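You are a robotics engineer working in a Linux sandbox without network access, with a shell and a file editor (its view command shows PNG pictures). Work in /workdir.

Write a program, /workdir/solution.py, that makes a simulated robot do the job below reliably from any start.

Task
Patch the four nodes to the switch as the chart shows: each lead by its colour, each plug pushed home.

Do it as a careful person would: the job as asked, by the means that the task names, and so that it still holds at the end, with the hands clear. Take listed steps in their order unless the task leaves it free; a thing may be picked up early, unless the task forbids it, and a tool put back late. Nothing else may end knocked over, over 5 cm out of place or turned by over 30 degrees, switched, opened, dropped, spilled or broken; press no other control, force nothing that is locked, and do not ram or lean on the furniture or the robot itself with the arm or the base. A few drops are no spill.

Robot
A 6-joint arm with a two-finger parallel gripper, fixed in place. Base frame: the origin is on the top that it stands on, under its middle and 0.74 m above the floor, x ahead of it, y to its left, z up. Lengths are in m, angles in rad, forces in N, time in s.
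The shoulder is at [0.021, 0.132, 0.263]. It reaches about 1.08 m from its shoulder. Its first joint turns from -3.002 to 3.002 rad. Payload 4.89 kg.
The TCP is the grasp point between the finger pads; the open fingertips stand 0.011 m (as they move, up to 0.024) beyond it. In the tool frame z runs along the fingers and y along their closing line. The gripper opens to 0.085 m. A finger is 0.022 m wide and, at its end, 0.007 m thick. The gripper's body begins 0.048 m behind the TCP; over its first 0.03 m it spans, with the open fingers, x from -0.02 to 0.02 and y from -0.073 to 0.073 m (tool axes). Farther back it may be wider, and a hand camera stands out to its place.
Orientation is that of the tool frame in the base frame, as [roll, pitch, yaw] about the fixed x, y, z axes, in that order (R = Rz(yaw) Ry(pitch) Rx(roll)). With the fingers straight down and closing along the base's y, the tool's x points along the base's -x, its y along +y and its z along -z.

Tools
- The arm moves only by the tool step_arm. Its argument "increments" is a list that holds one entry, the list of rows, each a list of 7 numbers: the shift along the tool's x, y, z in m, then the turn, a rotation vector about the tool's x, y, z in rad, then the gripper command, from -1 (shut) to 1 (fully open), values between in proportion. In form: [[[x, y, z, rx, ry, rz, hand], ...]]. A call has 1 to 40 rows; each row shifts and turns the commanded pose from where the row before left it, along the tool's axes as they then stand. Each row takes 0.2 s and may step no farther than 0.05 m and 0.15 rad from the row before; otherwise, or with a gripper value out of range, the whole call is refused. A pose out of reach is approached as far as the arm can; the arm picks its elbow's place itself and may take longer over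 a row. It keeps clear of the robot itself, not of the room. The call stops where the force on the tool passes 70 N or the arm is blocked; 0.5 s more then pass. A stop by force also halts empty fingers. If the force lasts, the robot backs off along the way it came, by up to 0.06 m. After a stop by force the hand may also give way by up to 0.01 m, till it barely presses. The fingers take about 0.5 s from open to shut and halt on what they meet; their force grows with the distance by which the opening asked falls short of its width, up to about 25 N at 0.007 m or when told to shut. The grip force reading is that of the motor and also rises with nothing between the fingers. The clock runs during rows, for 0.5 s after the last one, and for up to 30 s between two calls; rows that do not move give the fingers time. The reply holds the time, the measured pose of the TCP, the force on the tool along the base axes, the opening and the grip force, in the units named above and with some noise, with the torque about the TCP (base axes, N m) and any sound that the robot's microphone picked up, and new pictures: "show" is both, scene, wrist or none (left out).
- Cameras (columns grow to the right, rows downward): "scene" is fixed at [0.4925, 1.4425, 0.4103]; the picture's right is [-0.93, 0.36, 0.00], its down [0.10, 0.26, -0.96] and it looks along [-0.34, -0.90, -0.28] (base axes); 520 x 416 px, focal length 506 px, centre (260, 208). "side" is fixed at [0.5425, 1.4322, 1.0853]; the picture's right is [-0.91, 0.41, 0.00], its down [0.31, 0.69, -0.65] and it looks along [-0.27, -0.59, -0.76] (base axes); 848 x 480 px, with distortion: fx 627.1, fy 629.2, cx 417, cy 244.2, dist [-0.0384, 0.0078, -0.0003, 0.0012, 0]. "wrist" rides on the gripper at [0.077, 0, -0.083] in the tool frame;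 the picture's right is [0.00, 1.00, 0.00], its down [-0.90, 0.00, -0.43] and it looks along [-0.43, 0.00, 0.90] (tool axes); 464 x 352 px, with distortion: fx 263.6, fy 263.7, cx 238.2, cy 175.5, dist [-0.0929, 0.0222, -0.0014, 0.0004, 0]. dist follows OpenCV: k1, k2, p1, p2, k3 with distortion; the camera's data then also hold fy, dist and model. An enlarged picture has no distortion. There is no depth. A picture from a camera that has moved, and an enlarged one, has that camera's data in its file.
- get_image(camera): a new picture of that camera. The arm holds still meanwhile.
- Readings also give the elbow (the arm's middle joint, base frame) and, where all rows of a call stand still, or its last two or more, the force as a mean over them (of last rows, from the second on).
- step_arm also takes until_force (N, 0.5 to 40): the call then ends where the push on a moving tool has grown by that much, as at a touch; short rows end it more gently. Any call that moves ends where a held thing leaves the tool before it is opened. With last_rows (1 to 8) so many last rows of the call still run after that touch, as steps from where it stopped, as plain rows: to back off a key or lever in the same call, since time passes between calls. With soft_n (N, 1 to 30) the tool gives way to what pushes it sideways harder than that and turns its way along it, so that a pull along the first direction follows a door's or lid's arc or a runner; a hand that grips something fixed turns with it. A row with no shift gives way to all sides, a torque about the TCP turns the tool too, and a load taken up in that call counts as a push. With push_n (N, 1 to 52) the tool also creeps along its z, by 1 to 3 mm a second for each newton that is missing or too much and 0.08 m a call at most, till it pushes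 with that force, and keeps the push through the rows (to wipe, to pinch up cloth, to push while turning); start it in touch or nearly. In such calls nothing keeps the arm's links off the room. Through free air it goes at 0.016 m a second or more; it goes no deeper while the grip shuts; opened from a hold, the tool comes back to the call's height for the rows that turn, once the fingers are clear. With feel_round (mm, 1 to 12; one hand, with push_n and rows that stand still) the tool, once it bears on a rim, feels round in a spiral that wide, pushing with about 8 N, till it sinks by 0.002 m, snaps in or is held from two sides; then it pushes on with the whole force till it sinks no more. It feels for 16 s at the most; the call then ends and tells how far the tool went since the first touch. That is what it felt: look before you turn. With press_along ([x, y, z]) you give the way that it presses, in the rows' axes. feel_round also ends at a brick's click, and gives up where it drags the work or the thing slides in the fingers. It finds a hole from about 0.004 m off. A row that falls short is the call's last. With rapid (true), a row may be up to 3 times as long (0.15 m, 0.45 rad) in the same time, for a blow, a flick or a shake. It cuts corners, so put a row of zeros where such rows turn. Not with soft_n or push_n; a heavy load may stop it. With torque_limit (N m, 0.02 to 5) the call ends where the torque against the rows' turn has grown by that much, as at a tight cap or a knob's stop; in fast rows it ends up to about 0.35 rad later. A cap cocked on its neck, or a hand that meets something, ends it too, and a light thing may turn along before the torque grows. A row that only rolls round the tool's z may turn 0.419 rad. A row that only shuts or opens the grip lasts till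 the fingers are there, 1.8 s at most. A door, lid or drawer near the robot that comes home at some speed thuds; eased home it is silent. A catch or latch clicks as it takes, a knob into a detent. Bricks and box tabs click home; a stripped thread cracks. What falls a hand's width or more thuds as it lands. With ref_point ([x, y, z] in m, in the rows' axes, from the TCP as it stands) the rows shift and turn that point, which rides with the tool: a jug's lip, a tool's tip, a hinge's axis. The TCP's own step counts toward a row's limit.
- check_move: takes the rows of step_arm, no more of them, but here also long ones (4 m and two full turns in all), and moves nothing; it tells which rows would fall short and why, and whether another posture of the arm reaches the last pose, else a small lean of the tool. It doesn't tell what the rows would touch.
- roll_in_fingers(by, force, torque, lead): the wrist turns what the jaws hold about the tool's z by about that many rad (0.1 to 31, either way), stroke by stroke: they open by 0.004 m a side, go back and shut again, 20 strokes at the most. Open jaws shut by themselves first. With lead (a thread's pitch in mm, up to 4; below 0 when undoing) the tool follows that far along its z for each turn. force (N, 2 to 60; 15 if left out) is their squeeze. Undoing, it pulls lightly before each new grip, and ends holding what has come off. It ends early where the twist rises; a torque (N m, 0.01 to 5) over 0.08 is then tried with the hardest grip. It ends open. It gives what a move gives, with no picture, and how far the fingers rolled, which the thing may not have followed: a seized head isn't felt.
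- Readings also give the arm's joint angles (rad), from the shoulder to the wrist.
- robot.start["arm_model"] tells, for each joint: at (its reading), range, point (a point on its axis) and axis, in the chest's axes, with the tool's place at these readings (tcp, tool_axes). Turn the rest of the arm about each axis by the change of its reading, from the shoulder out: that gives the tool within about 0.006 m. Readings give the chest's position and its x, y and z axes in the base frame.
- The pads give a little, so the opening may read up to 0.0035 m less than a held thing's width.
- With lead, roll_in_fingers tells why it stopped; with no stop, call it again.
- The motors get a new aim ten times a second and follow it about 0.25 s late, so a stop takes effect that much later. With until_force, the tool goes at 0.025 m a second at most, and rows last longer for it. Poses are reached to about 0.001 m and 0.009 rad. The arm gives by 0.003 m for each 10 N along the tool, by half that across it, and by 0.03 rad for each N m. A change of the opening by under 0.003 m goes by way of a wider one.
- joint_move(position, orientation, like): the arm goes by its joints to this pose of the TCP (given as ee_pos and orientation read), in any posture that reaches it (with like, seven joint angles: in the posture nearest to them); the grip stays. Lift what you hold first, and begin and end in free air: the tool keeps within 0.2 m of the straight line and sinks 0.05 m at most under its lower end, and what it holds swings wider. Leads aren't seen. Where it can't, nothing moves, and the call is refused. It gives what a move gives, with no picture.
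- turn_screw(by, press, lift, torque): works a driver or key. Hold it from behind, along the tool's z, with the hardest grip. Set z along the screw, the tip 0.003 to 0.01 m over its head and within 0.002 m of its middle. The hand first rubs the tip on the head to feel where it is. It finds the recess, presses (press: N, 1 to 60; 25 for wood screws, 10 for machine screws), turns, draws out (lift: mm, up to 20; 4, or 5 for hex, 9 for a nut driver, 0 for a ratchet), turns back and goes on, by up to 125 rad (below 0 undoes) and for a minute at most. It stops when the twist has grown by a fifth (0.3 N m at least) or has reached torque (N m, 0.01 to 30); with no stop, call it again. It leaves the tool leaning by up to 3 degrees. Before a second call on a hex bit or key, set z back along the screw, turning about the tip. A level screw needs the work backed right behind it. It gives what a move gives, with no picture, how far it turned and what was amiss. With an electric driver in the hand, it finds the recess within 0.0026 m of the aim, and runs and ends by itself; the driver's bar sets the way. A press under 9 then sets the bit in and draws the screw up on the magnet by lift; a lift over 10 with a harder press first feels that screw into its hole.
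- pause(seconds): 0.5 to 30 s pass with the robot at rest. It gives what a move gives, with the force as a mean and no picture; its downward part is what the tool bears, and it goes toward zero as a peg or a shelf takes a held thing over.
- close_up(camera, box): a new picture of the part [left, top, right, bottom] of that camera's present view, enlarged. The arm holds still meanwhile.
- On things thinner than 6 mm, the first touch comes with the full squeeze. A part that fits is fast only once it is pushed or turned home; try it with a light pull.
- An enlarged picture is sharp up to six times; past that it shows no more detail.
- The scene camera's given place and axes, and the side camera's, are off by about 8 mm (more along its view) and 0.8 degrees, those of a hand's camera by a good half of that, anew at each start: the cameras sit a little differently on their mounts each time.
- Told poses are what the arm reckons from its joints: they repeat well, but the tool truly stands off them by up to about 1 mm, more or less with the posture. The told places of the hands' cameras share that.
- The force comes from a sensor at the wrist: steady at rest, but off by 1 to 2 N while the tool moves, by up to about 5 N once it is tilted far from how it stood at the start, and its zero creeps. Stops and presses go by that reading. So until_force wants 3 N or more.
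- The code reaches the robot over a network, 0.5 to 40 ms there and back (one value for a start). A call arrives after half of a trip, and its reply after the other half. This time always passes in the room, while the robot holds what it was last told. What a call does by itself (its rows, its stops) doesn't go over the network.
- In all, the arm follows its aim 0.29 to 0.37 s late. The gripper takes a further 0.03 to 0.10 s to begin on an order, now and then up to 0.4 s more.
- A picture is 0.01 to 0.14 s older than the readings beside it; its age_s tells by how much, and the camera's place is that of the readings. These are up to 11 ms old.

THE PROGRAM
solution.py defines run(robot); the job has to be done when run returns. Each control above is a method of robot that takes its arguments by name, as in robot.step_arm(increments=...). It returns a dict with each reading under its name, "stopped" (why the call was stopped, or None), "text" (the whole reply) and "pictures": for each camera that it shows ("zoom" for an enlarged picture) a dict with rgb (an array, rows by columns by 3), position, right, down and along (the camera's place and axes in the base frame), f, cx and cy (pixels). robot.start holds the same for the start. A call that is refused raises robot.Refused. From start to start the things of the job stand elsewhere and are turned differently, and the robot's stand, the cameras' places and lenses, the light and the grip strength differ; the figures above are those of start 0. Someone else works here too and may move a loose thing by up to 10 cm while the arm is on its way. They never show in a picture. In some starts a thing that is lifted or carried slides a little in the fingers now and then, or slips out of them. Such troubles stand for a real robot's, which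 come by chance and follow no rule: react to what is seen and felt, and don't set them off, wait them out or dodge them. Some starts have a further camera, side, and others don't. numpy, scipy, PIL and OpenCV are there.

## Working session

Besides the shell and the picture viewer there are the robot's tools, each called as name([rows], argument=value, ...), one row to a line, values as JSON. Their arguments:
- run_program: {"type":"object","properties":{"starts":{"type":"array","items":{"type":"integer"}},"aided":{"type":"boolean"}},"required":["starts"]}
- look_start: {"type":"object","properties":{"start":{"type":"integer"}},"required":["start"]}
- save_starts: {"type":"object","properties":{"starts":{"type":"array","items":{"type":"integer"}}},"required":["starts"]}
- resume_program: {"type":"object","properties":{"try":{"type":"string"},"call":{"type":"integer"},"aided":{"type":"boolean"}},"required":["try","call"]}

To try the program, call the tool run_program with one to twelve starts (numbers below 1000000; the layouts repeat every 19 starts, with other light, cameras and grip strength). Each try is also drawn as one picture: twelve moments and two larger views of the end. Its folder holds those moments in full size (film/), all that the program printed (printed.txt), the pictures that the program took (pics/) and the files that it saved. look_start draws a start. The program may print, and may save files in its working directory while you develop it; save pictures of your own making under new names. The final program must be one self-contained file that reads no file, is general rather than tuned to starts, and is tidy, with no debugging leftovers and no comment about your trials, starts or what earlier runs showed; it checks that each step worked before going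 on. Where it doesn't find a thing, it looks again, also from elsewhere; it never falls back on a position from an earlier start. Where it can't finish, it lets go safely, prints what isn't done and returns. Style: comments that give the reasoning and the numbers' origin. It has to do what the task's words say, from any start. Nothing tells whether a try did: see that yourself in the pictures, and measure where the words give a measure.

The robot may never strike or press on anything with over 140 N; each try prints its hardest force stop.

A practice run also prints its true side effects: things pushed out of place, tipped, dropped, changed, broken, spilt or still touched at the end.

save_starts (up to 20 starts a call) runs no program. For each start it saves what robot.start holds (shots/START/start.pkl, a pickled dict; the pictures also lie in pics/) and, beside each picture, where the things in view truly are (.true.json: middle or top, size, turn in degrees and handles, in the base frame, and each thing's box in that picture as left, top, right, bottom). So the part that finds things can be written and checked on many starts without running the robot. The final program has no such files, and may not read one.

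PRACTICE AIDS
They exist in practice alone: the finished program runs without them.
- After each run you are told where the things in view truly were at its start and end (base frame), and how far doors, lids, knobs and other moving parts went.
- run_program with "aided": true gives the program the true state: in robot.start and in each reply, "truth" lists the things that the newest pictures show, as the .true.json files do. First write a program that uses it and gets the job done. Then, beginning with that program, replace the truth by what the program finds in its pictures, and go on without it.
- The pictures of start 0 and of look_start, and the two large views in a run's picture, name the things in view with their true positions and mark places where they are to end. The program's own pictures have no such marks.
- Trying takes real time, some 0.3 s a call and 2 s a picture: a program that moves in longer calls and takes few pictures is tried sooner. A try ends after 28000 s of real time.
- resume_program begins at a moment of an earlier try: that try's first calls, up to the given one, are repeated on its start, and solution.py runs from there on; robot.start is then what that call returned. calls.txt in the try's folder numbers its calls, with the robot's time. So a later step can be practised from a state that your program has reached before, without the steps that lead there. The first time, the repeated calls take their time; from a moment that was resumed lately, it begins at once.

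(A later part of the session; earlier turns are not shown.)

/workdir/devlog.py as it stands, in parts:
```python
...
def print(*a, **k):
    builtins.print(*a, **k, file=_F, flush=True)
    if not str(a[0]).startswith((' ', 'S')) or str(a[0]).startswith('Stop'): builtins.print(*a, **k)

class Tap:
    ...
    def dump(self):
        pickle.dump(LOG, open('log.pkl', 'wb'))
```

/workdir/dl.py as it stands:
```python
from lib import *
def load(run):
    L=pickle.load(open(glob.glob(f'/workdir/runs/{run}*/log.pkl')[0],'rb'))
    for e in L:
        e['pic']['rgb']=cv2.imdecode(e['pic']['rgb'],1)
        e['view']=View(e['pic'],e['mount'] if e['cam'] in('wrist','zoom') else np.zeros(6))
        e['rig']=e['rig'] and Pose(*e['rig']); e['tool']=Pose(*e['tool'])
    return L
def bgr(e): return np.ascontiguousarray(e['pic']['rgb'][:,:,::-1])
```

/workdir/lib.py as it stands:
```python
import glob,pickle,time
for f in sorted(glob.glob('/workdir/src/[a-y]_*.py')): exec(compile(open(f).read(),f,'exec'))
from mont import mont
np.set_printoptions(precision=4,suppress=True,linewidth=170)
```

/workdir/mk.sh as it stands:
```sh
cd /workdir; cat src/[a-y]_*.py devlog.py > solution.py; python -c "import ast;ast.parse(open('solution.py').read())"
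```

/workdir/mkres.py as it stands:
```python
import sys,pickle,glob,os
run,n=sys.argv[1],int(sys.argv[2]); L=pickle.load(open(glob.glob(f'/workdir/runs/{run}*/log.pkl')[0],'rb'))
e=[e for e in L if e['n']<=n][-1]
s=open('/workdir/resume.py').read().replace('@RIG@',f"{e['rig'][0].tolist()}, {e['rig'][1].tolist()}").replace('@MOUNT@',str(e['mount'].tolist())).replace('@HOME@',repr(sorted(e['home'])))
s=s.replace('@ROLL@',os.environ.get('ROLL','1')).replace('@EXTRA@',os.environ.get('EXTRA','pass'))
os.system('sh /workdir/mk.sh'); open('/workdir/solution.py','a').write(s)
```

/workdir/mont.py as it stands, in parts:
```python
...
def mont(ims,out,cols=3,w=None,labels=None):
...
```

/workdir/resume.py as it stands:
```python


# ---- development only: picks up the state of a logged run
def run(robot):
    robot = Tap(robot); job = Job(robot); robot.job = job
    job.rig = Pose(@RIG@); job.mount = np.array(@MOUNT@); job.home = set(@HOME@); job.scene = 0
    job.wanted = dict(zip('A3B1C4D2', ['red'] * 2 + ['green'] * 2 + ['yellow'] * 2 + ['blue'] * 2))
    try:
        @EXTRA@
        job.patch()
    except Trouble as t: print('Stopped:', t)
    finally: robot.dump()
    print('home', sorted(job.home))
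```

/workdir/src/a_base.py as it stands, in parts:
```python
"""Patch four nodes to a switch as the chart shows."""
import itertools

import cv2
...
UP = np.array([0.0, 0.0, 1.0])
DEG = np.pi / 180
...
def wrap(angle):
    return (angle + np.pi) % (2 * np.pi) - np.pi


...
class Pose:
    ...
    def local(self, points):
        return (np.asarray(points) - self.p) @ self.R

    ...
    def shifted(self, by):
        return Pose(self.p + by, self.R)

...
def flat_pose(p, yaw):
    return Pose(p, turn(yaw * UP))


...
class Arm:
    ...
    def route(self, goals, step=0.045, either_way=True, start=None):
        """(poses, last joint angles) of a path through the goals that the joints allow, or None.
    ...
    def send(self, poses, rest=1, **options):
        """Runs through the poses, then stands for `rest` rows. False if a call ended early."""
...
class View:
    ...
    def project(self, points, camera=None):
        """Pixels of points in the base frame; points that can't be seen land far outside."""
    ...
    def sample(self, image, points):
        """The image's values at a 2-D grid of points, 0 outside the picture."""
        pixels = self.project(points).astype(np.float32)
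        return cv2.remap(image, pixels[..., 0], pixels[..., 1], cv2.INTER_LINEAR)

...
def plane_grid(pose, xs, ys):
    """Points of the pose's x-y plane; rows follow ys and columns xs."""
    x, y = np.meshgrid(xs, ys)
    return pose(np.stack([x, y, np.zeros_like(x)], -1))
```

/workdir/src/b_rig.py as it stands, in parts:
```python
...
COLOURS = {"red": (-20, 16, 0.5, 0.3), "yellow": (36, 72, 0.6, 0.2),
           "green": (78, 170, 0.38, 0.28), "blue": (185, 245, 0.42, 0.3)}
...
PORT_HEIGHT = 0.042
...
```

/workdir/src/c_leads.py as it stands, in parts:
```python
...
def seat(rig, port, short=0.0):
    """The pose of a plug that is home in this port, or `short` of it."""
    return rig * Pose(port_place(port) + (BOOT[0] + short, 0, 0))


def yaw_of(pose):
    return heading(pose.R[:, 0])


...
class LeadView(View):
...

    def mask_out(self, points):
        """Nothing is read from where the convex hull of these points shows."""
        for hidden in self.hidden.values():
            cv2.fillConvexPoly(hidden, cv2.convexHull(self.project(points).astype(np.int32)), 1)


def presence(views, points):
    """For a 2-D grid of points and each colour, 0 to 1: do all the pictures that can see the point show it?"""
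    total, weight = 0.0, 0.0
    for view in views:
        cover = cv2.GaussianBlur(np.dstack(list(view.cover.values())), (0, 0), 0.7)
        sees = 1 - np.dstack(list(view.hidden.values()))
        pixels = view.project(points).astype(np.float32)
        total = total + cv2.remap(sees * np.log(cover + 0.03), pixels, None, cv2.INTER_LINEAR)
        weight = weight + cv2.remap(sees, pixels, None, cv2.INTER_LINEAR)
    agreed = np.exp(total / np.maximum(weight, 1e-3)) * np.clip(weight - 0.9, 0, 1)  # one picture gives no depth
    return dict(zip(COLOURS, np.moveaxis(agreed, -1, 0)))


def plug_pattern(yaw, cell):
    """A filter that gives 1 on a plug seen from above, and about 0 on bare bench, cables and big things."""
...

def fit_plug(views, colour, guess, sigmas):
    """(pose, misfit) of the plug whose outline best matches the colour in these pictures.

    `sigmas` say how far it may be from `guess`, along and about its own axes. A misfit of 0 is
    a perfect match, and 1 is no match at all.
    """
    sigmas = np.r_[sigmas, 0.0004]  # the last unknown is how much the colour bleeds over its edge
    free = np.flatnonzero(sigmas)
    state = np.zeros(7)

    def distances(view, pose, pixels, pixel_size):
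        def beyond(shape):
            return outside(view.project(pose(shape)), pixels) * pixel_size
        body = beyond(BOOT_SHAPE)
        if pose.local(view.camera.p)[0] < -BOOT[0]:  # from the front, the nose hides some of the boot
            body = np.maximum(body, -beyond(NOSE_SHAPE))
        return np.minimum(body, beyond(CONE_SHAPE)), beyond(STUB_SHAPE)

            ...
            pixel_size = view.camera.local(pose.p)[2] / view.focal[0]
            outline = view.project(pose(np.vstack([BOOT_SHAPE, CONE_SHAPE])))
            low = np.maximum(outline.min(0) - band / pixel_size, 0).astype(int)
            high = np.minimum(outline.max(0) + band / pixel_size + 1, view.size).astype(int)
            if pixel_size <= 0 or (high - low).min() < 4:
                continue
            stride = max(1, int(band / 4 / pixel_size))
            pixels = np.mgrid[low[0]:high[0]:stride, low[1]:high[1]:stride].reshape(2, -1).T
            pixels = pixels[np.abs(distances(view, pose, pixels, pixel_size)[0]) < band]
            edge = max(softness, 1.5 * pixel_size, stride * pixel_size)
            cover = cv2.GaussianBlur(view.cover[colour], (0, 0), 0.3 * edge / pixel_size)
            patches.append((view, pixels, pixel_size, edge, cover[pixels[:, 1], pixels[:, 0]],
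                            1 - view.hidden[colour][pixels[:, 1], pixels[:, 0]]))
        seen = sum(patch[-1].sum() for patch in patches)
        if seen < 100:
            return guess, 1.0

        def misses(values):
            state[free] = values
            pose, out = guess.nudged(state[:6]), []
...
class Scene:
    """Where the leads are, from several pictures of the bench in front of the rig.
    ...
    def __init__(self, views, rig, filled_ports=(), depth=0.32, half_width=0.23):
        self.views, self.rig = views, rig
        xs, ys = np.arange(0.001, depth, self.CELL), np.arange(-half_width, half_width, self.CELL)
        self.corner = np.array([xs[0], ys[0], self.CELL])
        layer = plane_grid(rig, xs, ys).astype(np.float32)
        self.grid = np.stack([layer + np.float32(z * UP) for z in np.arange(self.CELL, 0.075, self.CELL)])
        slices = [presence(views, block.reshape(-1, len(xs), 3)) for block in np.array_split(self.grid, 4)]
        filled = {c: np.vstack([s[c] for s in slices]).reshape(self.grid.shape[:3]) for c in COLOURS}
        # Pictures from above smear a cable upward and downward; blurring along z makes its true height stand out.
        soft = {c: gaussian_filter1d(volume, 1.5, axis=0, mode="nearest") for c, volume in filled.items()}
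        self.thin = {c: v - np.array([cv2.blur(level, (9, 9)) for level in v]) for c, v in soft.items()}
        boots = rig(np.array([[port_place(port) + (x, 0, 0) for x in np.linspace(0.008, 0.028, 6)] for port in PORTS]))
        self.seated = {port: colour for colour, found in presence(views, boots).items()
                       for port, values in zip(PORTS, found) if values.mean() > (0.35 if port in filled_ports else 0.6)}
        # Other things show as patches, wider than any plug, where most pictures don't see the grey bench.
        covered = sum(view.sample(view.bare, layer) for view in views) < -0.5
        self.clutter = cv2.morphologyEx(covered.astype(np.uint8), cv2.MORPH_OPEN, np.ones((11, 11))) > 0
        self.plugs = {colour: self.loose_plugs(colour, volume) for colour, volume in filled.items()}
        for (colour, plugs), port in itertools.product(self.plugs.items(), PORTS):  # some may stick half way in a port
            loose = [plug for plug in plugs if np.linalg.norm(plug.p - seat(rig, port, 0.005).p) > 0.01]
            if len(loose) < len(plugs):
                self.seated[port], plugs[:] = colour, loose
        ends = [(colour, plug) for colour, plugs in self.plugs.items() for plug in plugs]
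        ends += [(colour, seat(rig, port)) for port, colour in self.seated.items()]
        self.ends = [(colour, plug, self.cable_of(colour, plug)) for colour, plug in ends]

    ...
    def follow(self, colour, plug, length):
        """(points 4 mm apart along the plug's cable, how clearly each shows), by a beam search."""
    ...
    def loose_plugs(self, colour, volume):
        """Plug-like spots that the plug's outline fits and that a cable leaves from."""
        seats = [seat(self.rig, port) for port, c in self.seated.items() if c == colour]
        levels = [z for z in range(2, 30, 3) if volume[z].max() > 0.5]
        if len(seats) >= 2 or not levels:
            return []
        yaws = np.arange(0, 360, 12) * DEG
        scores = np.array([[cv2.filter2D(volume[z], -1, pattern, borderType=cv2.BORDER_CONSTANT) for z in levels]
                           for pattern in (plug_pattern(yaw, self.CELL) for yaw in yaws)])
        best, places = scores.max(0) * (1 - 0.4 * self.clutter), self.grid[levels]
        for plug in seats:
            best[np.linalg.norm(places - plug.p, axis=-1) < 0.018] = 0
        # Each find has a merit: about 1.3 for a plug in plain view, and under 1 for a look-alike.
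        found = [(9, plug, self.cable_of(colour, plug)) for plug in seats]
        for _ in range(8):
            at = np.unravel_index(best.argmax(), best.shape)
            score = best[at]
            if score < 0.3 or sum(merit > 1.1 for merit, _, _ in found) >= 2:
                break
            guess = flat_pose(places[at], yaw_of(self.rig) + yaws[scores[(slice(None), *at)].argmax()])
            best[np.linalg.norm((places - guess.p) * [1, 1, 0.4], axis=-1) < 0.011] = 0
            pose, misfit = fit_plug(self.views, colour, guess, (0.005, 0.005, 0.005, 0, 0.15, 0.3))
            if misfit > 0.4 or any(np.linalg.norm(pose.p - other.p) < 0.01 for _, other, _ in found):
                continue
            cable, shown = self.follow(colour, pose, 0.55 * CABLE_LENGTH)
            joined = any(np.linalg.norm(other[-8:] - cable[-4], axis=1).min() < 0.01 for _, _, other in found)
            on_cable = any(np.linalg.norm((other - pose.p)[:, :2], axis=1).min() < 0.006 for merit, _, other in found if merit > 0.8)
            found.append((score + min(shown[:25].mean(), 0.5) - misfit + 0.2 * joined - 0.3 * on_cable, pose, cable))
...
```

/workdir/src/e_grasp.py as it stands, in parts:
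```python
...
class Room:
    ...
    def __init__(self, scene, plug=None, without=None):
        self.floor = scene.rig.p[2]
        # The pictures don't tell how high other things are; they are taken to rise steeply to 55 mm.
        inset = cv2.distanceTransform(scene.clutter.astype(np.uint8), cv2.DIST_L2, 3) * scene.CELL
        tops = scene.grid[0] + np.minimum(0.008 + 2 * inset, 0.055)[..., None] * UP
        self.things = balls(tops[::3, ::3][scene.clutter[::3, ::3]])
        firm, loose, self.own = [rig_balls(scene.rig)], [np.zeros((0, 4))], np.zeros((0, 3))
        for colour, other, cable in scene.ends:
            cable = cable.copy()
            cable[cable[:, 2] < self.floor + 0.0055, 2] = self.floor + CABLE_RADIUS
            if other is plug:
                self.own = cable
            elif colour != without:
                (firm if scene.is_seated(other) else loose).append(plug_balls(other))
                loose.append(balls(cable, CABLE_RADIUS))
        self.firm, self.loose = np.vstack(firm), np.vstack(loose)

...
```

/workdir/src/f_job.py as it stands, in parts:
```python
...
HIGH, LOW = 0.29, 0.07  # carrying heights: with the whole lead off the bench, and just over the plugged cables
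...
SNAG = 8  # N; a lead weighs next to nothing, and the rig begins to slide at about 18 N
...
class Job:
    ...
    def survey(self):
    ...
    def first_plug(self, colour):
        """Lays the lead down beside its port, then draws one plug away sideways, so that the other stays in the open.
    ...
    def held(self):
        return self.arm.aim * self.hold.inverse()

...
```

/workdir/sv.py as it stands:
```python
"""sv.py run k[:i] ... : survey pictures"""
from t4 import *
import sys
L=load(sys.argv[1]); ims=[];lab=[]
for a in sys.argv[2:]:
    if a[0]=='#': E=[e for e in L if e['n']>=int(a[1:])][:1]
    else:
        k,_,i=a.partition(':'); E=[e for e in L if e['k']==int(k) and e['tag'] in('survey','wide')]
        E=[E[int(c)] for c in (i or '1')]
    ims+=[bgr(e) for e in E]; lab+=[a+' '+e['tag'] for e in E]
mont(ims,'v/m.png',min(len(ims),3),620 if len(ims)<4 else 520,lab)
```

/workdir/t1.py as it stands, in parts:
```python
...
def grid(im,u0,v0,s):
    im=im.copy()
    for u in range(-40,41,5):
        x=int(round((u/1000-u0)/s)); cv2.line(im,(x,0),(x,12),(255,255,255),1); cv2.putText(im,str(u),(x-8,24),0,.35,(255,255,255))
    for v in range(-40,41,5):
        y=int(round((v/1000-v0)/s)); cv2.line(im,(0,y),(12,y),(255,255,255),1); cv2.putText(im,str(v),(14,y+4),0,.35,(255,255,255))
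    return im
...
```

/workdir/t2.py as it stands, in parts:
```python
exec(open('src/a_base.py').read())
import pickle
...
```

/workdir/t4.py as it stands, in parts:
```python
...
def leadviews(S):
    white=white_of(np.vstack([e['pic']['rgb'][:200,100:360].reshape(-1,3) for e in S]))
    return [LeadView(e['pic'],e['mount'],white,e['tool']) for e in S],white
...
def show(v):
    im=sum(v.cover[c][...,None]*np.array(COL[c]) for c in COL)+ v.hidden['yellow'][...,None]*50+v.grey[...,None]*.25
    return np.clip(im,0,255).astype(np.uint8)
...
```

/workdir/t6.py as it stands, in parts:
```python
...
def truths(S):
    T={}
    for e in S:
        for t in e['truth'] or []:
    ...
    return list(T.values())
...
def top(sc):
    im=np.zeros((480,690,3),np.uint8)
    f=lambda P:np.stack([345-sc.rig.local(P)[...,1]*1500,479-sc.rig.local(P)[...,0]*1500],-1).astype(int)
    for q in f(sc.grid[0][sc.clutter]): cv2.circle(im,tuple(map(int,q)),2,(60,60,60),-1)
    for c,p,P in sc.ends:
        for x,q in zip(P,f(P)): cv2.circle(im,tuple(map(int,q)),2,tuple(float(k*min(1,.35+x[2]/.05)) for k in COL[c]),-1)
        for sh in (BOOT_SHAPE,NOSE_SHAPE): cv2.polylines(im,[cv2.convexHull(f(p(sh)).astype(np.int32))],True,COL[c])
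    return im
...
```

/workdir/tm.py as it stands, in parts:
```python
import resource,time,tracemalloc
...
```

View /workdir/v/m.png

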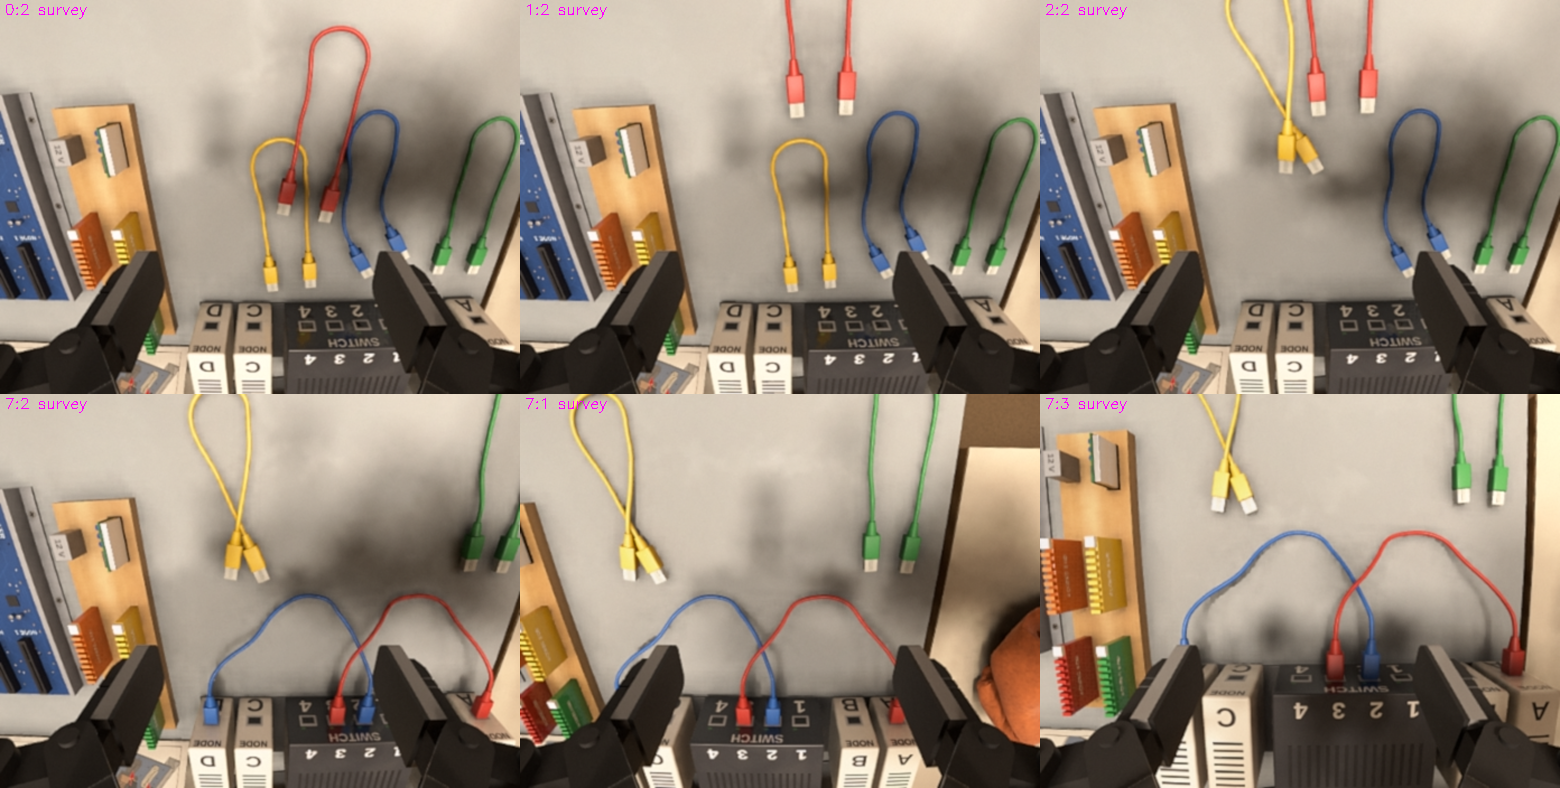

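```bash
cd /workdir; cat > /tmp/x.py <<'E'
job.survey()
        def carry(*ways):
            arm=job.arm; poses=arm.route([w*job.hold for w in ways],0.02,False)[0]
            robot.tag='film'
            for i in range(0,len(poses),3):
                arm.send(poses[i:i+3],rest=0,until_force=SNAG,show='scene')
                print(' row',i+3,job.rig.local(job.held().p)*1000, [np.round(job.rig.local(t['centre'])*1000) for t in arm.reading['truth'] if 'yellow patch plug' in t['name']])
        job.carry=carry
        def insert(c,port): carry(seat(job.rig, port, 0.055).shifted((LOW - PORT_HEIGHT) * UP)); carry(seat(job.rig,port,0.02))
        job.insert=insert
        job.first_plug('yellow')
        return
E
EXTRA="$(cat /tmp/x.py)" python mkres.py 018_start105 319; grep -n "S17\|S16" -A6 runs/018_start104/details.txt | cut -c1-250 | head -14
```

```text
79:S16 #499 A3B12D y(192,102,6,-5°) y(186,123,6,10°)
80-  first yellow 4 [100.  80.  70.] 4:14 4:16 4:11 4:15 4:11 4:16
81-  above [-0.8 -0.2  0. ] 1 -1 0.216 True  cost 10.2 grip 0.0144 [ 0.8 -0.5  2.8]
82-  heights [289, 289]  hover 4 [-4.9 -0.4  0.4] -1.0 0.035 across 3.3
83-   [520 stop: stopped in row 2: it sank and bears again, or is held from two sides; ]
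84-  push 14/-0 13/6 13/9 feel 6/3 6/9 5/11 3/10 1/9 True [ 1.1 -0.4  0.8] pull -4.8 0.2
85:S17 #539 A34B12D y(1,42,44,6°)
86-  lay yellow [60. 95.  6.] 35.6 True
87-  cost 31.6 grip 0.0026 [0.7 0.8 1.7]
88-   [545 stop: stopped in row 2: the force on the tool changed by as much as was aske]
89-the lead was stopped on its way; looking again
90-  rig /4/4C/ [-2.5  2.1 -7.1  2.1]S18 #557 A3B12D y(43,43,9,3°) y(77,157,6,-40°)
91-  first yellow 4 [100.  80.  70.] 4:4 4:7 4:2 4:7 4:3 4:8
```

resume_program(try="018_start105", call=319, aided=true)

```text
start 105: the program ran to its end; ended at 651 s after 29 calls; force stops 0; side effects: pt yellow plug1 is still touched; picture: runs/020_start105/film.png
truly, at the start (base frame, m): red patch lead middle [0.671, -0.222, 0.003]; red patch plug middle [0.696, -0.313, 0.006], turned -178.0 degrees; red patch plug middle [0.653, -0.314, 0.006], turned -178.0 degrees; green patch lead middle [0.811, -0.213, 0.003]; green patch plug middle [0.857, -0.295, 0.006], turned -164.0 degrees; green patch plug middle [0.816, -0.307, 0.006], turned -164.0 degrees; yellow patch lead middle [0.559, -0.205, 0.003]; yellow patch plug middle [0.595, -0.292, 0.006], turned -171.0 degrees; yellow patch plug middle [0.552, -0.299, 0.006], turned -171.0 degrees; blue patch lead middle [0.763, -0.283, 0.003]; blue patch plug middle [0.773, -0.376, 0.006], turned 173.0 degrees; blue patch plug middle [0.73, -0.371, 0.006], turned 173.0 degrees; carrier board leaflet middle [0.31, -0.591, 0.133], turned 180.0 degrees; card holder middle [0.146, -0.322, 0.007], turned 180.0 degrees; red node module middle [0.453, -0.417, 0.031], turned 180.0 degrees; orange node module middle [0.453, -0.322, 0.031], turned 180.0 degrees
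truly, at the end (base frame, m): red patch lead middle [0.775, -0.338, 0.023]; red patch plug middle [0.858, -0.416, 0.042], turned -177.0 degrees; red patch plug middle [0.695, -0.419, 0.042], turned 180.0 degrees; green patch lead middle [0.781, -0.33, 0.022]; green patch plug middle [0.813, -0.417, 0.042], turned -178.0 degrees; green patch plug middle [0.754, -0.418, 0.042], turned -179.0 degrees; yellow patch lead middle [0.604, -0.272, 0.02]; yellow patch plug middle [0.646, -0.275, 0.007], turned 164.0 degrees; yellow patch plug middle [0.607, -0.401, 0.042], turned -179.0 degrees; blue patch lead middle [0.641, -0.341, 0.022]; blue patch plug middle [0.724, -0.419, 0.042], turned -177.0 degrees; blue patch plug middle [0.561, -0.421, 0.042], turned 180.0 degrees; green node module middle [0.495, -0.417, 0.031], turned 180.0 degrees; yellow node module middle [0.495, -0.322, 0.031], turned 180.0 degrees; patch rig middle [0.711, -0.481, 0.04], turned -179.0 degrees; module holder middle [0.474, -0.325, 0.007], turned 180.0 degrees
```

```bash
cd /workdir; sed 's/array//g' runs/020_start105/details.txt | cut -c1-200; python - <<'E'
from dl import *
L=load('020_start105'); E=[e for e in L if e['tag']=='film']
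E=[E[i] for i in (1,3,4,6,7,8,9,10,12,len(E)-1)]
mont([cv2.resize(bgr(e)[30:350,80:400],None,fx=1.25,fy=1.25) for e in E],'v/m.png',5,320,[str(e['n']) for e in E])
E
```

```text
  rig /4/4C/ [-2.7 -0.   0.8 -0.1]S0 #8 A3B12D y(172,127,6,-18°) y(193,153,6,-4°)
  first yellow C [130.  68.  70.] 4:8 4:10 4:6 4:10 4:6 4:10 C:11 C:10 C:8 C:9 C:4 C:7
  above [-0.  -0.9  0. ] 2 0 0.037 True  cost 0.8 grip 0.0144 [-0.4  0.9 -1.1]
  heights [290, 290] row 3 [192.7 151.5  63.4] [([172., 126.,   8.]), ([192., 152.,  63.])]
 row 6 [192.7 151.5 120.1] [([169., 115.,   8.]), ([192., 152., 120.])]
 row 9 [192.7 151.5 176.7] [([169., 117.,  13.]), ([191., 152., 176.])]
 row 12 [192.7 151.5 233.4] [([192., 117.,  20.]), ([191., 152., 233.])]
 row 15 [192.7 151.5 290. ] [([245., 127.,  26.]), ([191., 152., 290.])]
 row 18 [161.3 109.7 290. ] [([245., 112.,  24.]), ([161., 110., 289.])]
 row 21 [130.  68. 290.] [([217.,  75.,  25.]), ([129.,  68., 290.])]
 row 24 [130.  68. 230.] [([219.,  66.,  23.]), ([129.,  68., 230.])]
 row 27 [130.  68. 170.] [([218.,  60.,  21.]), ([129.,  68., 170.])]
 row 30 [130.  68. 110.] [([173.,  63.,   8.]), ([130.,  68., 110.])]
 row 33 [130.  68.  70.] [([157.,  62.,   7.]), ([130.,  67.,  70.])]
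 row 3 [82.3 94.2 70. ] [([157.,  62.,   7.]), ([82., 94., 69.])]
 row 6 [ 66.4 103.   70. ] [([157.,  62.,   7.]), ([ 67., 102.,  70.])]
 row 3 [ 31.4 103.   42. ] [([157.,  62.,   7.]), ([ 31., 102.,  42.])]
```

View /workdir/v/m.png

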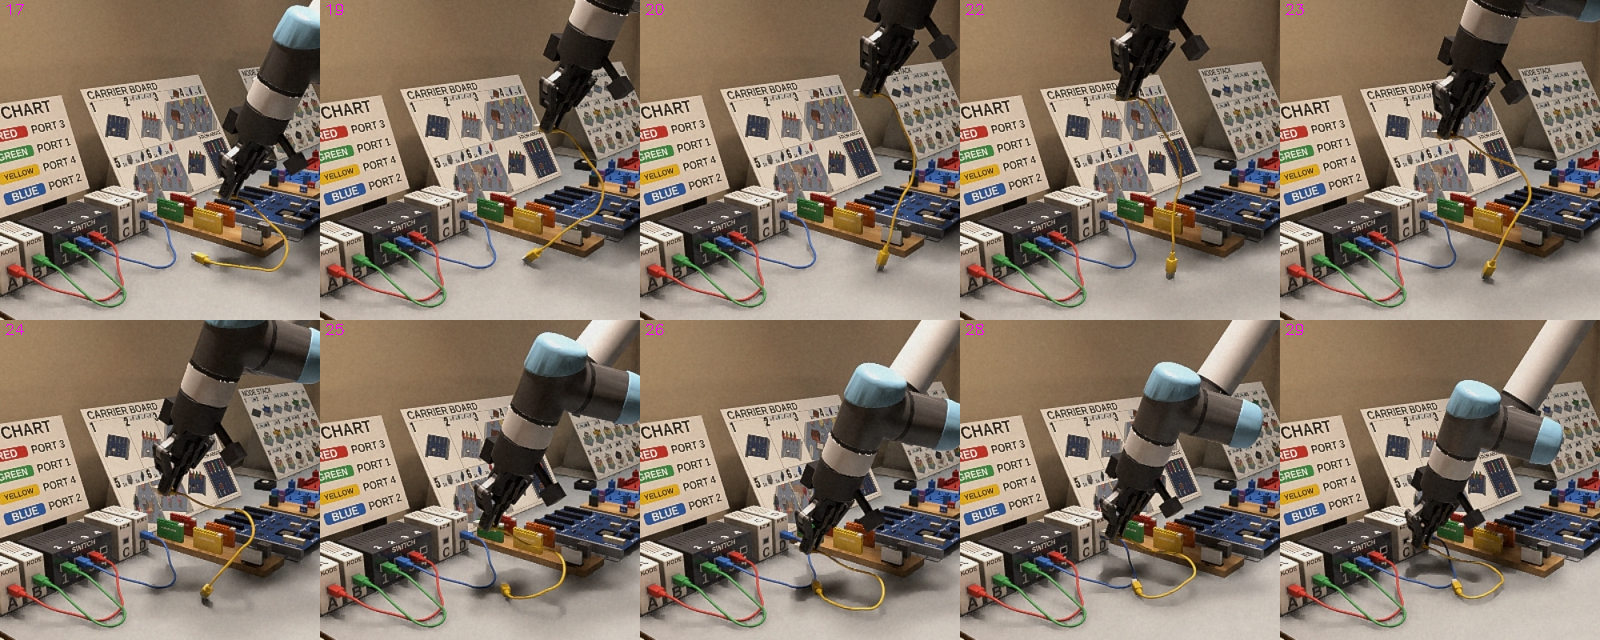

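```bash
cd /workdir; grep -h -B3 "out of reach;" runs/018_start99/details.txt runs/018_start104/details.txt | cut -c1-220; python - <<'E'
p='src/c_leads.py'; s=open(p).read()
def rep(a,b,cnt=1):
    global s
    assert s.count(a)==cnt,(a,s.count(a))
    s=s.replace(a,b)
rep('''    def mask_out(self, points):''','''    @functools.cached_property
    def evidence(self):
        """For each pixel and colour, the logarithm of its cover, and how much that counts."""
        sees = 1 - np.dstack(list(self.hidden.values()))
        return sees * np.log(cv2.GaussianBlur(np.dstack(list(self.cover.values())), (0, 0), 0.7) + 0.03), sees

    def mask_out(self, points):''')
rep('''    total, weight = 0.0, 0.0
    for view in views:
        cover = cv2.GaussianBlur(np.dstack(list(view.cover.values())), (0, 0), 0.7)
        sees = 1 - np.dstack(list(view.hidden.values()))
        pixels = view.project(points).astype(np.float32)
        total = total + cv2.remap(sees * np.log(cover + 0.03), pixels, None, cv2.INTER_LINEAR)
        weight = weight + cv2.remap(sees, pixels, None, cv2.INTER_LINEAR)
''','''    sums = 0.0
    for view in views:
        pixels = view.project(points).astype(np.float32)
        sums = sums + np.array([cv2.remap(image, pixels, None, cv2.INTER_LINEAR) for image in view.evidence])
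    total, weight = sums
''')
rep('''def fit_plug(views, colour, guess, sigmas):''','''def fit_plug(views, colour, guess, sigmas, others=()):''')
rep('''    a perfect match, and 1 is no match at all.
''','''    a perfect match, and 1 is no match at all. Nothing is read from where the plugs `others` show.
''')
rep('''            pixels = pixels[np.abs(distances(view, pose, pixels, pixel_size)[0]) < band]
''','''            pixels = pixels[np.abs(distances(view, pose, pixels, pixel_size)[0]) < band]
            for other in others:
                pixels = pixels[np.minimum(*distances(view, other, pixels, pixel_size)) > 0.0012]
''')
a=s.index("        layer = plane_grid(rig, xs, ys)"); b=s.index("        boots = rig(")
s=s[:a]+'''        self.bench, self.heights = plane_grid(rig, xs, ys), np.arange(self.CELL, 0.075, self.CELL)
        filled = {colour: np.empty((len(self.heights), len(ys), len(xs)), np.float32) for colour in COLOURS}
        for level, z in enumerate(self.heights):
            for colour, found in presence(views, self.bench + z * UP).items():
                filled[colour][level] = found
        # Pictures from above smear a cable upward and downward; blurring along z makes its true height stand out.
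        self.thin = {colour: gaussian_filter1d(volume, 1.5, axis=0, mode="nearest") for colour, volume in filled.items()}
        for level in itertools.chain(*self.thin.values()):
            level -= cv2.blur(level, (9, 9))
'''+s[b:]
rep("view.sample(view.bare, layer)","view.sample(view.bare, self.bench)")
open(p,'w').write(s)
p='src/a_base.py'; s=open(p).read()
rep("import itertools\n","import functools\nimport itertools\n")
open(p,'w').write(s)
p='src/e_grasp.py'; s=open(p).read()
rep("scene.grid[0]","scene.bench")
open(p,'w').write(s)
p='t6.py'; s=open(p).read()
rep("sc.grid[0]","sc.bench")
open(p,'w').write(s)
p='src/c_leads.py'; s=open(p).read()
rep('''        scores = np.array([[cv2.filter2D(volume[z], -1, pattern, borderType=cv2.BORDER_CONSTANT) for z in levels]
                           for pattern in (plug_pattern(yaw, self.CELL) for yaw in yaws)])
        best, places = scores.max(0) * (1 - 0.4 * self.clutter), self.grid[levels]
''','''        patterns = [plug_pattern(yaw, self.CELL) for yaw in yaws]
        scores = (np.array([cv2.filter2D(volume[z], -1, pattern, borderType=cv2.BORDER_CONSTANT) for pattern in patterns])
                  for z in levels)
        best, best_yaw = map(np.array, zip(*((score.max(0), yaws[score.argmax(0)]) for score in scores)))
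        best *= 1 - 0.4 * self.clutter
        places = np.float32([self.bench + z * UP for z in self.heights[levels]])
''')
rep("yaw_of(self.rig) + yaws[scores[(slice(None), *at)].argmax()])","yaw_of(self.rig) + best_yaw[at])")
open(p,'w').write(s)
E
python tm.py; cat t4.py
```

```text
  heights [289, 289]  rig 34/ [-0.   0.5  0.7  0.5]  hover D [-2.8 -1.2 -2. ] -5.4 0.111 across 0.2
  push 14/-1 11/0 9/3 6/3 5/7 4/8 3/10 1/10 -0/9 True [-0.3  0.3 -0.7] pull -5.2 0.2
S3 #107 D r(193,7,6,4°) r(189,54,6,5°) y(173,129,6,5°) y(234,233,6,-163°) g(117,-167,6,2°) g(117,-124,6,2°) b(110,17,6,59°)
  above [-0.3 -0.6  0. ] 0 3 0.023 Truea pose is out of reach; looking again
--
S15 #484 A3B12D y(189,120,6,14°)
  lay yellow [190.  122.5   6. ] -9.4 True
  cost 0.6 grip 0.0032 [0.7 0.8 4. ]
a pose is out of reach; looking again
import 93 MB 0.5
load 139 MB 0.5
rig 186 MB 2.1
(21203, 35512240)
scene 282 MB 10.9
[69, 121]
scene 456 MB 22.6
[122, 287]
from dl import *
def surveys(run):
    L=load(run); S=[e for e in L if e['tag']=='survey']
    return [S[i:i+4] for i in range(0,len(S)-3,4)]
def leadviews(S):
    white=white_of(np.vstack([e['pic']['rgb'][:200,100:360].reshape(-1,3) for e in S]))
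    return [LeadView(e['pic'],e['mount'],white,e['tool']) for e in S],white
COL={'red':(0,0,255),'green':(0,255,0),'blue':(255,80,0),'yellow':(0,255,255)}
def show(v):
    im=sum(v.cover[c][...,None]*np.array(COL[c]) for c in COL)+ v.hidden['yellow'][...,None]*50+v.grey[...,None]*.25
    return np.clip(im,0,255).astype(np.uint8)
if __name__=='__main__':
    ims=[]
    for r,k,i in (('012_start32',0,3),('012_start32',0,2),('012_start30',0,2),('012_start34',0,3),('010_start20',4,2),('010_start24',2,0)):
        V,w=leadviews(surveys(r)[k]); print(w); ims.append(show(V[i]))
    mont(ims,'v/m.png',3,620)
```

```bash
cd /workdir; cat > cand.py <<'E'
"""collects plug candidates with features and truth"""
import sys,os
os.environ['OMP_NUM_THREADS']=os.environ['OPENBLAS_NUM_THREADS']='1'
from t6 import *
cv2.setNumThreads(1)
OUT=[]
def loose(self,colour,volume):
    seats=[seat(self.rig,port) for port,c in self.seated.items() if c==colour]
    levels=[z for z in range(2,30,3) if volume[z].max()>0.5]
    if len(seats)>=2 or not levels: return []
    yaws=np.arange(0,360,12)*DEG
    patterns=[plug_pattern(yaw,self.CELL) for yaw in yaws]
    scores=(np.array([cv2.filter2D(volume[z],-1,p,borderType=cv2.BORDER_CONSTANT) for p in patterns]) for z in levels)
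    best,best_yaw=map(np.array,zip(*((s.max(0),yaws[s.argmax(0)]) for s in scores)))
    best*=1-0.4*self.clutter
    places=np.float32([self.bench+z*UP for z in self.heights[levels]])
    for plug in seats: best[np.linalg.norm(places-plug.p,axis=-1)<0.018]=0
    T=[t for t in self.T if t['name'].startswith(colour) and all(np.linalg.norm(t['centre']-s.p)>0.015 for s in seats)]
    C=[]
    for _ in range(6):
        at=np.unravel_index(best.argmax(),best.shape); score=best[at]
        if score<0.25 or sum(c['score']>0.75 and c['misfit']<0.1 for c in C)+len(seats)>=2 and len(C)>=3-len(seats): break
        guess=flat_pose(places[at],yaw_of(self.rig)+best_yaw[at])
        best[np.linalg.norm((places-guess.p)*[1,1,0.4],axis=-1)<0.011]=0
        pose,misfit=fit_plug(self.views,colour,guess,(0.005,0.005,0.005,0,0.15,0.3))
        if any(np.linalg.norm(pose.p-c['pose'].p)<0.006 for c in C): continue
        cable,shown=self.follow(colour,pose,0.1)
        fill=presence(self.views,plane_grid(pose,np.linspace(-.009,.009,7),np.linspace(-.005,.005,5)))[colour].mean()
        t=min(T,key=lambda t:np.linalg.norm(t['centre']-pose.p)) if T else None
        C.append(dict(name=self.name,colour=colour,score=score,misfit=misfit,fill=fill,shown=shown.mean(),pose=pose,local=self.rig.local(pose.p),
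                      clutter=self.clutter[at[1:]],err=np.linalg.norm(t['centre']-pose.p) if t else 1,dyaw=t and wrap(yaw_of(pose)-(t['yaw']-90)*DEG)/DEG,nT=len(T),nseat=len(seats)))
    for c in C: c['pose']=(c['pose'].p,c['pose'].R)
    OUT.extend(C); return []
if __name__=='__main__':
    Scene.loose_plugs=loose; Scene.cable_of=lambda *a:None
    for run in sys.argv[2:]:
        L=load(run)
        for k in sorted({e['k'] for e in L}):
            S=[e for e in L if e['k']==k and e['tag']=='survey'][-4:]
            if len(S)<3 or len(S[0]['home'])==8 or (run=='018_start105' and k>13): continue
            Scene.T=truths(S); Scene.name=f'{run}:{k}'
            rig=([e for e in L if e['n']>S[-1]['n']] or [S[-1]])[0]['rig']
            Scene(leadviews(S)[0],rig,S[0]['home'])
    pickle.dump(OUT,open(sys.argv[1],'wb'))
E
(python cand.py /tmp/c1.pkl 018_start95 018_start104 018_start98 018_start99 018_start113 > /tmp/c1.log 2>&1 &) ; time python cand.py /tmp/c2.pkl 018_start107 018_start108 018_start105 018_start103 018_start101 018_start102; cat /tmp/c1.log; ls /tmp/c?.pkl
```

```text
/tmp/c2.pkl
real	4m48.598s
user	4m27.854s
sys	0m3.011s
```

```bash
cd /workdir; while [ ! -f /tmp/c1.pkl ]; do sleep 3; done; sleep 1; python - <<'E'
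import pickle,numpy as np
C=pickle.load(open('/tmp/c1.pkl','rb'))+pickle.load(open('/tmp/c2.pkl','rb'))
T=[c for c in C if c['err']<0.007]; F=[c for c in C if c['err']>=0.007]
print(len(T),len(F))
f=lambda c:'%-16s %s sc%.2f mis%.2f fill%.2f sh%.2f cl%d err%3.0f dy%4.0f %s'%(c['name'][4:],c['colour'][0],c['score'],c['misfit'],c['fill'],c['shown'],c['clutter'],min(c['err'],.999)*1000,c['dyaw'] or 0,np.round(c['local']*1000).astype(int))
m=lambda c:c['fill']+min(c['shown'],.5)-c['misfit']
print('weak true'); [print(f(c)) for c in sorted(T,key=m)[:22]]
print('strong false'); [print(f(c)) for c in sorted(F,key=m)[::-1][:22]]
import collections
G=collections.defaultdict(list)
for c in C: G[c['name'],c['colour']].append(c)
print('missing',[k for k,v in G.items() if sum(c['err']<.007 for c in v)<2-v[0]['nseat']])
E
```

```text
714 961
weak true
start107:7       y sc0.55 mis0.54 fill0.90 sh-0.00 cl0 err  7 dy 172 [197  96   5]
start108:5       g sc0.55 mis0.57 fill0.95 sh0.00 cl0 err  7 dy-171 [ 153 -148    5]
start108:6       g sc0.55 mis0.56 fill0.95 sh0.00 cl0 err  7 dy-171 [ 153 -148    5]
start107:0       r sc0.59 mis0.54 fill0.94 sh-0.00 cl0 err  7 dy 166 [79 54  6]
start108:1       g sc0.57 mis0.55 fill0.95 sh-0.00 cl0 err  7 dy-174 [ 149 -106    5]
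start108:6       g sc0.56 mis0.54 fill0.95 sh0.00 cl0 err  7 dy-172 [ 150 -105    5]
start107:2       y sc0.51 mis0.52 fill0.94 sh-0.00 cl0 err  7 dy-166 [191 130   6]
start108:4       g sc0.56 mis0.54 fill0.95 sh0.00 cl0 err  7 dy-173 [ 149 -105    5]
start107:0       g sc0.60 mis0.54 fill0.96 sh-0.00 cl0 err  7 dy-172 [ 152 -104    6]
start108:7       g sc0.56 mis0.53 fill0.94 sh0.00 cl0 err  7 dy-171 [ 149 -105    6]
start107:16      g sc0.57 mis0.52 fill0.95 sh-0.00 cl0 err  7 dy -12 [ 68 -97   8]
start107:2       b sc0.58 mis0.52 fill0.94 sh-0.00 cl0 err  7 dy-169 [ 69 -61   5]
start101:1       y sc0.54 mis0.50 fill0.93 sh-0.00 cl0 err  7 dy 172 [177 157   6]
start95:3        b sc0.57 mis0.52 fill0.96 sh-0.00 cl0 err  7 dy 173 [90 24  6]
start107:3       g sc0.59 mis0.50 fill0.94 sh-0.00 cl0 err  7 dy  96 [ 108 -112    8]
start107:5       y sc0.51 mis0.51 fill0.95 sh0.00 cl0 err  6 dy-168 [191 130   6]
start107:6       y sc0.52 mis0.51 fill0.95 sh-0.00 cl0 err  6 dy-166 [191 130   6]
start104:9       g sc0.58 mis0.50 fill0.95 sh-0.00 cl0 err  5 dy-130 [ 145 -147    7]
start108:3       g sc0.55 mis0.54 fill0.98 sh0.00 cl0 err  7 dy 164 [ 152 -149    7]
start108:6       b sc0.62 mis0.50 fill0.95 sh-0.00 cl0 err  6 dy 174 [71 93  5]
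start101:5       y sc0.52 mis0.48 fill0.93 sh-0.00 cl0 err  7 dy 173 [178 156   6]
start107:0       b sc0.58 mis0.48 fill0.95 sh-0.00 cl0 err  7 dy-169 [ 70 -61   6]
strong false
start104:12      g sc0.65 mis0.06 fill1.03 sh0.48 cl0 err 65 dy  53 [  11 -103   42]
start104:10      g sc0.65 mis0.08 fill1.03 sh0.50 cl0 err 56 dy  48 [  11 -103   42]
start103:12      g sc0.56 mis0.08 fill1.03 sh0.53 cl0 err 76 dy  55 [  12 -102   42]
start104:9       g sc0.61 mis0.09 fill1.03 sh0.53 cl0 err149 dy -70 [  12 -103   44]
start102:8       y sc0.59 mis0.11 fill1.02 sh0.59 cl0 err168 dy  69 [12 45 42]
start107:8       y sc0.58 mis0.11 fill1.02 sh0.62 cl0 err180 dy  75 [12 45 42]
start101:11      g sc0.54 mis0.12 fill1.03 sh0.62 cl0 err 89 dy -27 [ 13 -45  45]
start104:11      g sc0.62 mis0.09 fill1.03 sh0.46 cl0 err 69 dy  68 [  11 -104   43]
start99:7        r sc0.61 mis0.09 fill1.03 sh0.45 cl0 err224 dy  83 [  13 -149   43]
start108:10      y sc0.58 mis0.14 fill1.02 sh0.59 cl0 err210 dy 108 [14 44 43]
start102:6       r sc0.59 mis0.12 fill1.03 sh0.46 cl0 err234 dy  92 [  12 -148   44]
start104:24      y sc0.60 mis0.13 fill0.98 sh0.60 cl0 err129 dy  51 [ 4 43 43]
start98:11       g sc0.78 mis0.14 fill0.97 sh0.62 cl0 err216 dy -95 [  8 -43  48]
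start98:12       g sc0.76 mis0.13 fill0.96 sh0.60 cl0 err100 dy -37 [  7 -44  47]
start104:3       r sc0.64 mis0.10 fill1.03 sh0.40 cl0 err188 dy  67 [  13 -148   45]
start104:19      y sc0.55 mis0.15 fill0.98 sh0.59 cl0 err130 dy  46 [ 4 43 42]
start104:22      y sc0.58 mis0.16 fill0.96 sh0.60 cl0 err132 dy  55 [ 2 43 43]
start99:11       g sc0.77 mis0.19 fill0.99 sh0.64 cl0 err202 dy -80 [  6 -46  45]
start95:11       g sc0.71 mis0.18 fill0.97 sh0.63 cl0 err223 dy -98 [  6 -44  45]
start98:14       g sc0.75 mis0.20 fill0.98 sh0.61 cl0 err113 dy -43 [  7 -45  47]
start107:16      g sc0.72 mis0.22 fill1.00 sh0.59 cl0 err 88 dy 133 [  8 -46  48]
start98:15       g sc0.76 mis0.21 fill0.99 sh0.61 cl0 err 92 dy -18 [  8 -45  48]
missing [('018_start95:2', 'yellow'), ('018_start95:3', 'yellow'), ('018_start95:4', 'yellow'), ('018_start95:5', 'yellow'), ('018_start95:6', 'yellow'), ('018_start95:7', 'yellow'), ('018_start95:8', 'yellow'), ('018_start95:9', 'yellow'), ('018_start95:10', 'yellow'), ('018_start95:11', 'yellow'), ('018_start95:12', 'yellow'), ('018_start95:13', 'yellow'), ('018_start95:14', 'yellow'), ('018_start95:15', 'yellow'), ('018_start95:16', 'yellow'), ('018_start95:17', 'yellow'), ('018_start104:2', 'yellow'), ('018_start104:9', 'yellow'), ('018_start104:10', 'yellow'), ('018_start104:12', 'yellow'), ('018_start104:13', 'yellow'), ('018_start104:14', 'yellow'), ('018_start104:15', 'yellow'), ('018_start104:17', 'yellow'), ('018_start107:7', 'green'), ('018_start107:8', 'green'), ('018_start107:9', 'green'), ('018_start107:10', 'green')]
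```

```bash
cd /workdir; cat > ca.py <<'E'
import pickle,numpy as np,collections
C=pickle.load(open('/tmp/c1.pkl','rb'))+pickle.load(open('/tmp/c2.pkl','rb'))
C=[c for c in C if not (c['local'][0]<.032 and c['local'][2]>.03)]
ok=lambda c:c['err']<0.007 and min(abs(c['dyaw']),abs(abs(c['dyaw'])-180) if c['shown']>.15 else 999)<25
T=[c for c in C if ok(c)]; F=[c for c in C if not ok(c)]
print(len(T),len(F))
f=lambda c:'%-13s %s sc%.2f mis%.2f fill%.2f sh%.2f cl%d err%3.0f dy%4.0f %s'%(c['name'][9:],c['colour'][0],c['score'],c['misfit'],c['fill'],c['shown'],c['clutter'],min(c['err'],.999)*1000,c['dyaw'] or 0,np.round(c['local']*1000).astype(int))
m=lambda c:c['fill']+min(c['shown'],.5)-c['misfit']
print('weak true'); [print(f(c)) for c in sorted(T,key=m)[:16]]
print('strong false'); [print(f(c)) for c in sorted(F,key=m)[::-1][:16]]
for k in ('018_start95:7','018_start104:13','018_start107:8'):
    print(k); [print('  ',f(c)) for c in C if c['name']==k and c['colour']==('green' if '107' in k else 'yellow')]
E
python ca.py; python sv.py 018_start104 13:2 13:1 17:1; cp v/m.png v/a.png; python sv.py 018_start107 8:0 10:0 12:0; python -c "
import cv2,numpy as np
cv2.imwrite('v/m.png',cv2.resize(np.vstack([cv2.imread('v/a.png'),cv2.imread('v/m.png')]),None,fx=.85,fy=.85,interpolation=cv2.INTER_AREA))"
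```

```text
680 900
weak true
107:16        g sc0.57 mis0.52 fill0.95 sh-0.00 cl0 err  7 dy -12 [ 68 -97   8]
104:9         y sc0.43 mis0.28 fill0.29 sh0.52 cl0 err  2 dy  -1 [191 102   9]
104:12        y sc0.48 mis0.25 fill0.38 sh0.55 cl0 err  2 dy  -2 [191 102   8]
104:15        y sc0.45 mis0.24 fill0.38 sh0.53 cl0 err  2 dy  -0 [191 101   9]
104:13        y sc0.42 mis0.25 fill0.40 sh0.57 cl0 err  3 dy  -0 [191 101  10]
104:10        y sc0.43 mis0.24 fill0.39 sh0.53 cl0 err  2 dy  -1 [190 101   9]
104:8         y sc0.46 mis0.34 fill0.51 sh0.57 cl0 err  3 dy   1 [186 120   6]
104:8         y sc0.50 mis0.23 fill0.41 sh0.56 cl0 err  2 dy  -2 [191 102   9]
104:11        y sc0.49 mis0.24 fill0.44 sh0.57 cl0 err  2 dy  -1 [191 102   8]
104:11        y sc0.47 mis0.28 fill0.53 sh0.58 cl0 err  2 dy   1 [186 120   6]
99:3          y sc0.52 mis0.22 fill0.50 sh0.51 cl0 err  2 dy  -1 [189  98   6]
104:1         y sc0.56 mis0.24 fill0.63 sh0.56 cl0 err  3 dy   0 [106 152   7]
99:6          y sc0.67 mis0.20 fill0.69 sh0.44 cl0 err  2 dy  -1 [190  98   7]
99:5          y sc0.62 mis0.18 fill0.64 sh0.48 cl0 err  1 dy  -1 [189  99   6]
99:7          y sc0.70 mis0.14 fill0.68 sh0.42 cl0 err  2 dy  -1 [190  98   7]
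104:7         y sc0.56 mis0.21 fill0.67 sh0.58 cl0 err  2 dy  -2 [191 102   9]
strong false
104:9         g sc0.88 mis0.12 fill1.02 sh0.54 cl0 err  1 dy  56 [ 149 -153    8]
107:4         g sc0.93 mis0.12 fill1.01 sh0.57 cl0 err  1 dy -90 [ 101 -116   10]
107:3         g sc0.92 mis0.13 fill1.01 sh0.56 cl0 err  1 dy -90 [ 102 -116    9]
107:3         g sc0.91 mis0.16 fill1.01 sh0.58 cl0 err  2 dy  27 [ 134 -151    8]
107:4         g sc0.91 mis0.16 fill1.01 sh0.58 cl0 err  2 dy  27 [ 133 -151    8]
108:2         y sc0.90 mis0.17 fill0.97 sh0.54 cl0 err  3 dy  89 [112  85   9]
108:3         y sc0.90 mis0.19 fill0.96 sh0.54 cl0 err  3 dy  90 [111  84   9]
108:2         y sc0.86 mis0.26 fill0.92 sh0.57 cl0 err  3 dy -53 [148 104   8]
108:3         y sc0.84 mis0.26 fill0.91 sh0.58 cl0 err  3 dy -53 [148 104   8]
104:12        y sc0.45 mis0.06 fill1.01 sh0.20 cl1 err114 dy 153 [148 228  18]
105:10        y sc0.92 mis0.16 fill0.97 sh0.30 cl0 err  1 dy-134 [132 100   8]
113:8         y sc0.86 mis0.28 fill0.99 sh0.37 cl0 err  2 dy-117 [111 124   9]
104:8         y sc0.45 mis0.12 fill1.01 sh0.18 cl1 err117 dy 154 [147 231   8]
104:15        y sc0.45 mis0.13 fill1.03 sh0.18 cl1 err109 dy 147 [150 223  18]
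102:2         y sc0.52 mis0.05 fill1.03 sh0.08 cl1 err133 dy -20 [ 71 221  20]
99:0          y sc0.88 mis0.16 fill0.99 sh0.23 cl0 err169 dy-172 [232 230  12]
018_start95:7
   95:7          y sc0.56 mis0.15 fill0.99 sh0.58 cl0 err  5 dy   1 [173 102   9]
   95:7          y sc0.54 mis0.18 fill0.43 sh0.49 cl0 err124 dy-167 [297 104   1]
   95:7          y sc0.52 mis0.44 fill0.65 sh0.43 cl0 err 46 dy -11 [219 115   7]
   95:7          y sc0.51 mis0.12 fill1.01 sh0.07 cl1 err146 dy  -1 [ 73 225  22]
   95:7          y sc0.50 mis0.26 fill0.45 sh0.48 cl0 err115 dy-148 [285 151   1]
   95:7          y sc0.50 mis0.21 fill0.99 sh0.12 cl1 err121 dy-154 [110 222  26]
018_start104:13
   104:13        y sc0.52 mis0.35 fill0.97 sh0.18 cl1 err129 dy 177 [104 220  18]
   104:13        y sc0.51 mis0.14 fill0.93 sh0.12 cl1 err154 dy -21 [ 70 223  17]
   104:13        y sc0.46 mis0.21 fill0.98 sh0.18 cl1 err113 dy 156 [150 227  19]
   104:13        y sc0.45 mis0.28 fill0.56 sh0.56 cl0 err  9 dy   3 [193 121   7]
   104:13        y sc0.42 mis0.25 fill0.40 sh0.57 cl0 err  3 dy  -0 [191 101  10]
   104:13        y sc0.42 mis0.23 fill0.66 sh0.00 cl0 err 96 dy  70 [220 209  14]
018_start107:8
   107:8         g sc0.55 mis0.21 fill1.01 sh0.58 cl0 err  3 dy-178 [191 -98   9]
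   107:8         g sc0.52 mis0.20 fill0.40 sh0.45 cl0 err111 dy  40 [301 -81   3]
   107:8         g sc0.51 mis0.20 fill0.39 sh0.46 cl0 err111 dy   4 [ 300 -122    4]
   107:8         g sc0.50 mis0.21 fill0.93 sh0.00 cl0 err354 dy -42 [ 17 211  27]
   107:8         g sc0.49 mis0.26 fill0.40 sh0.38 cl0 err 95 dy  51 [285 -86   3]
   107:8         g sc0.49 mis0.43 fill0.65 sh0.15 cl0 err 53 dy  13 [ 243 -113    4]
```

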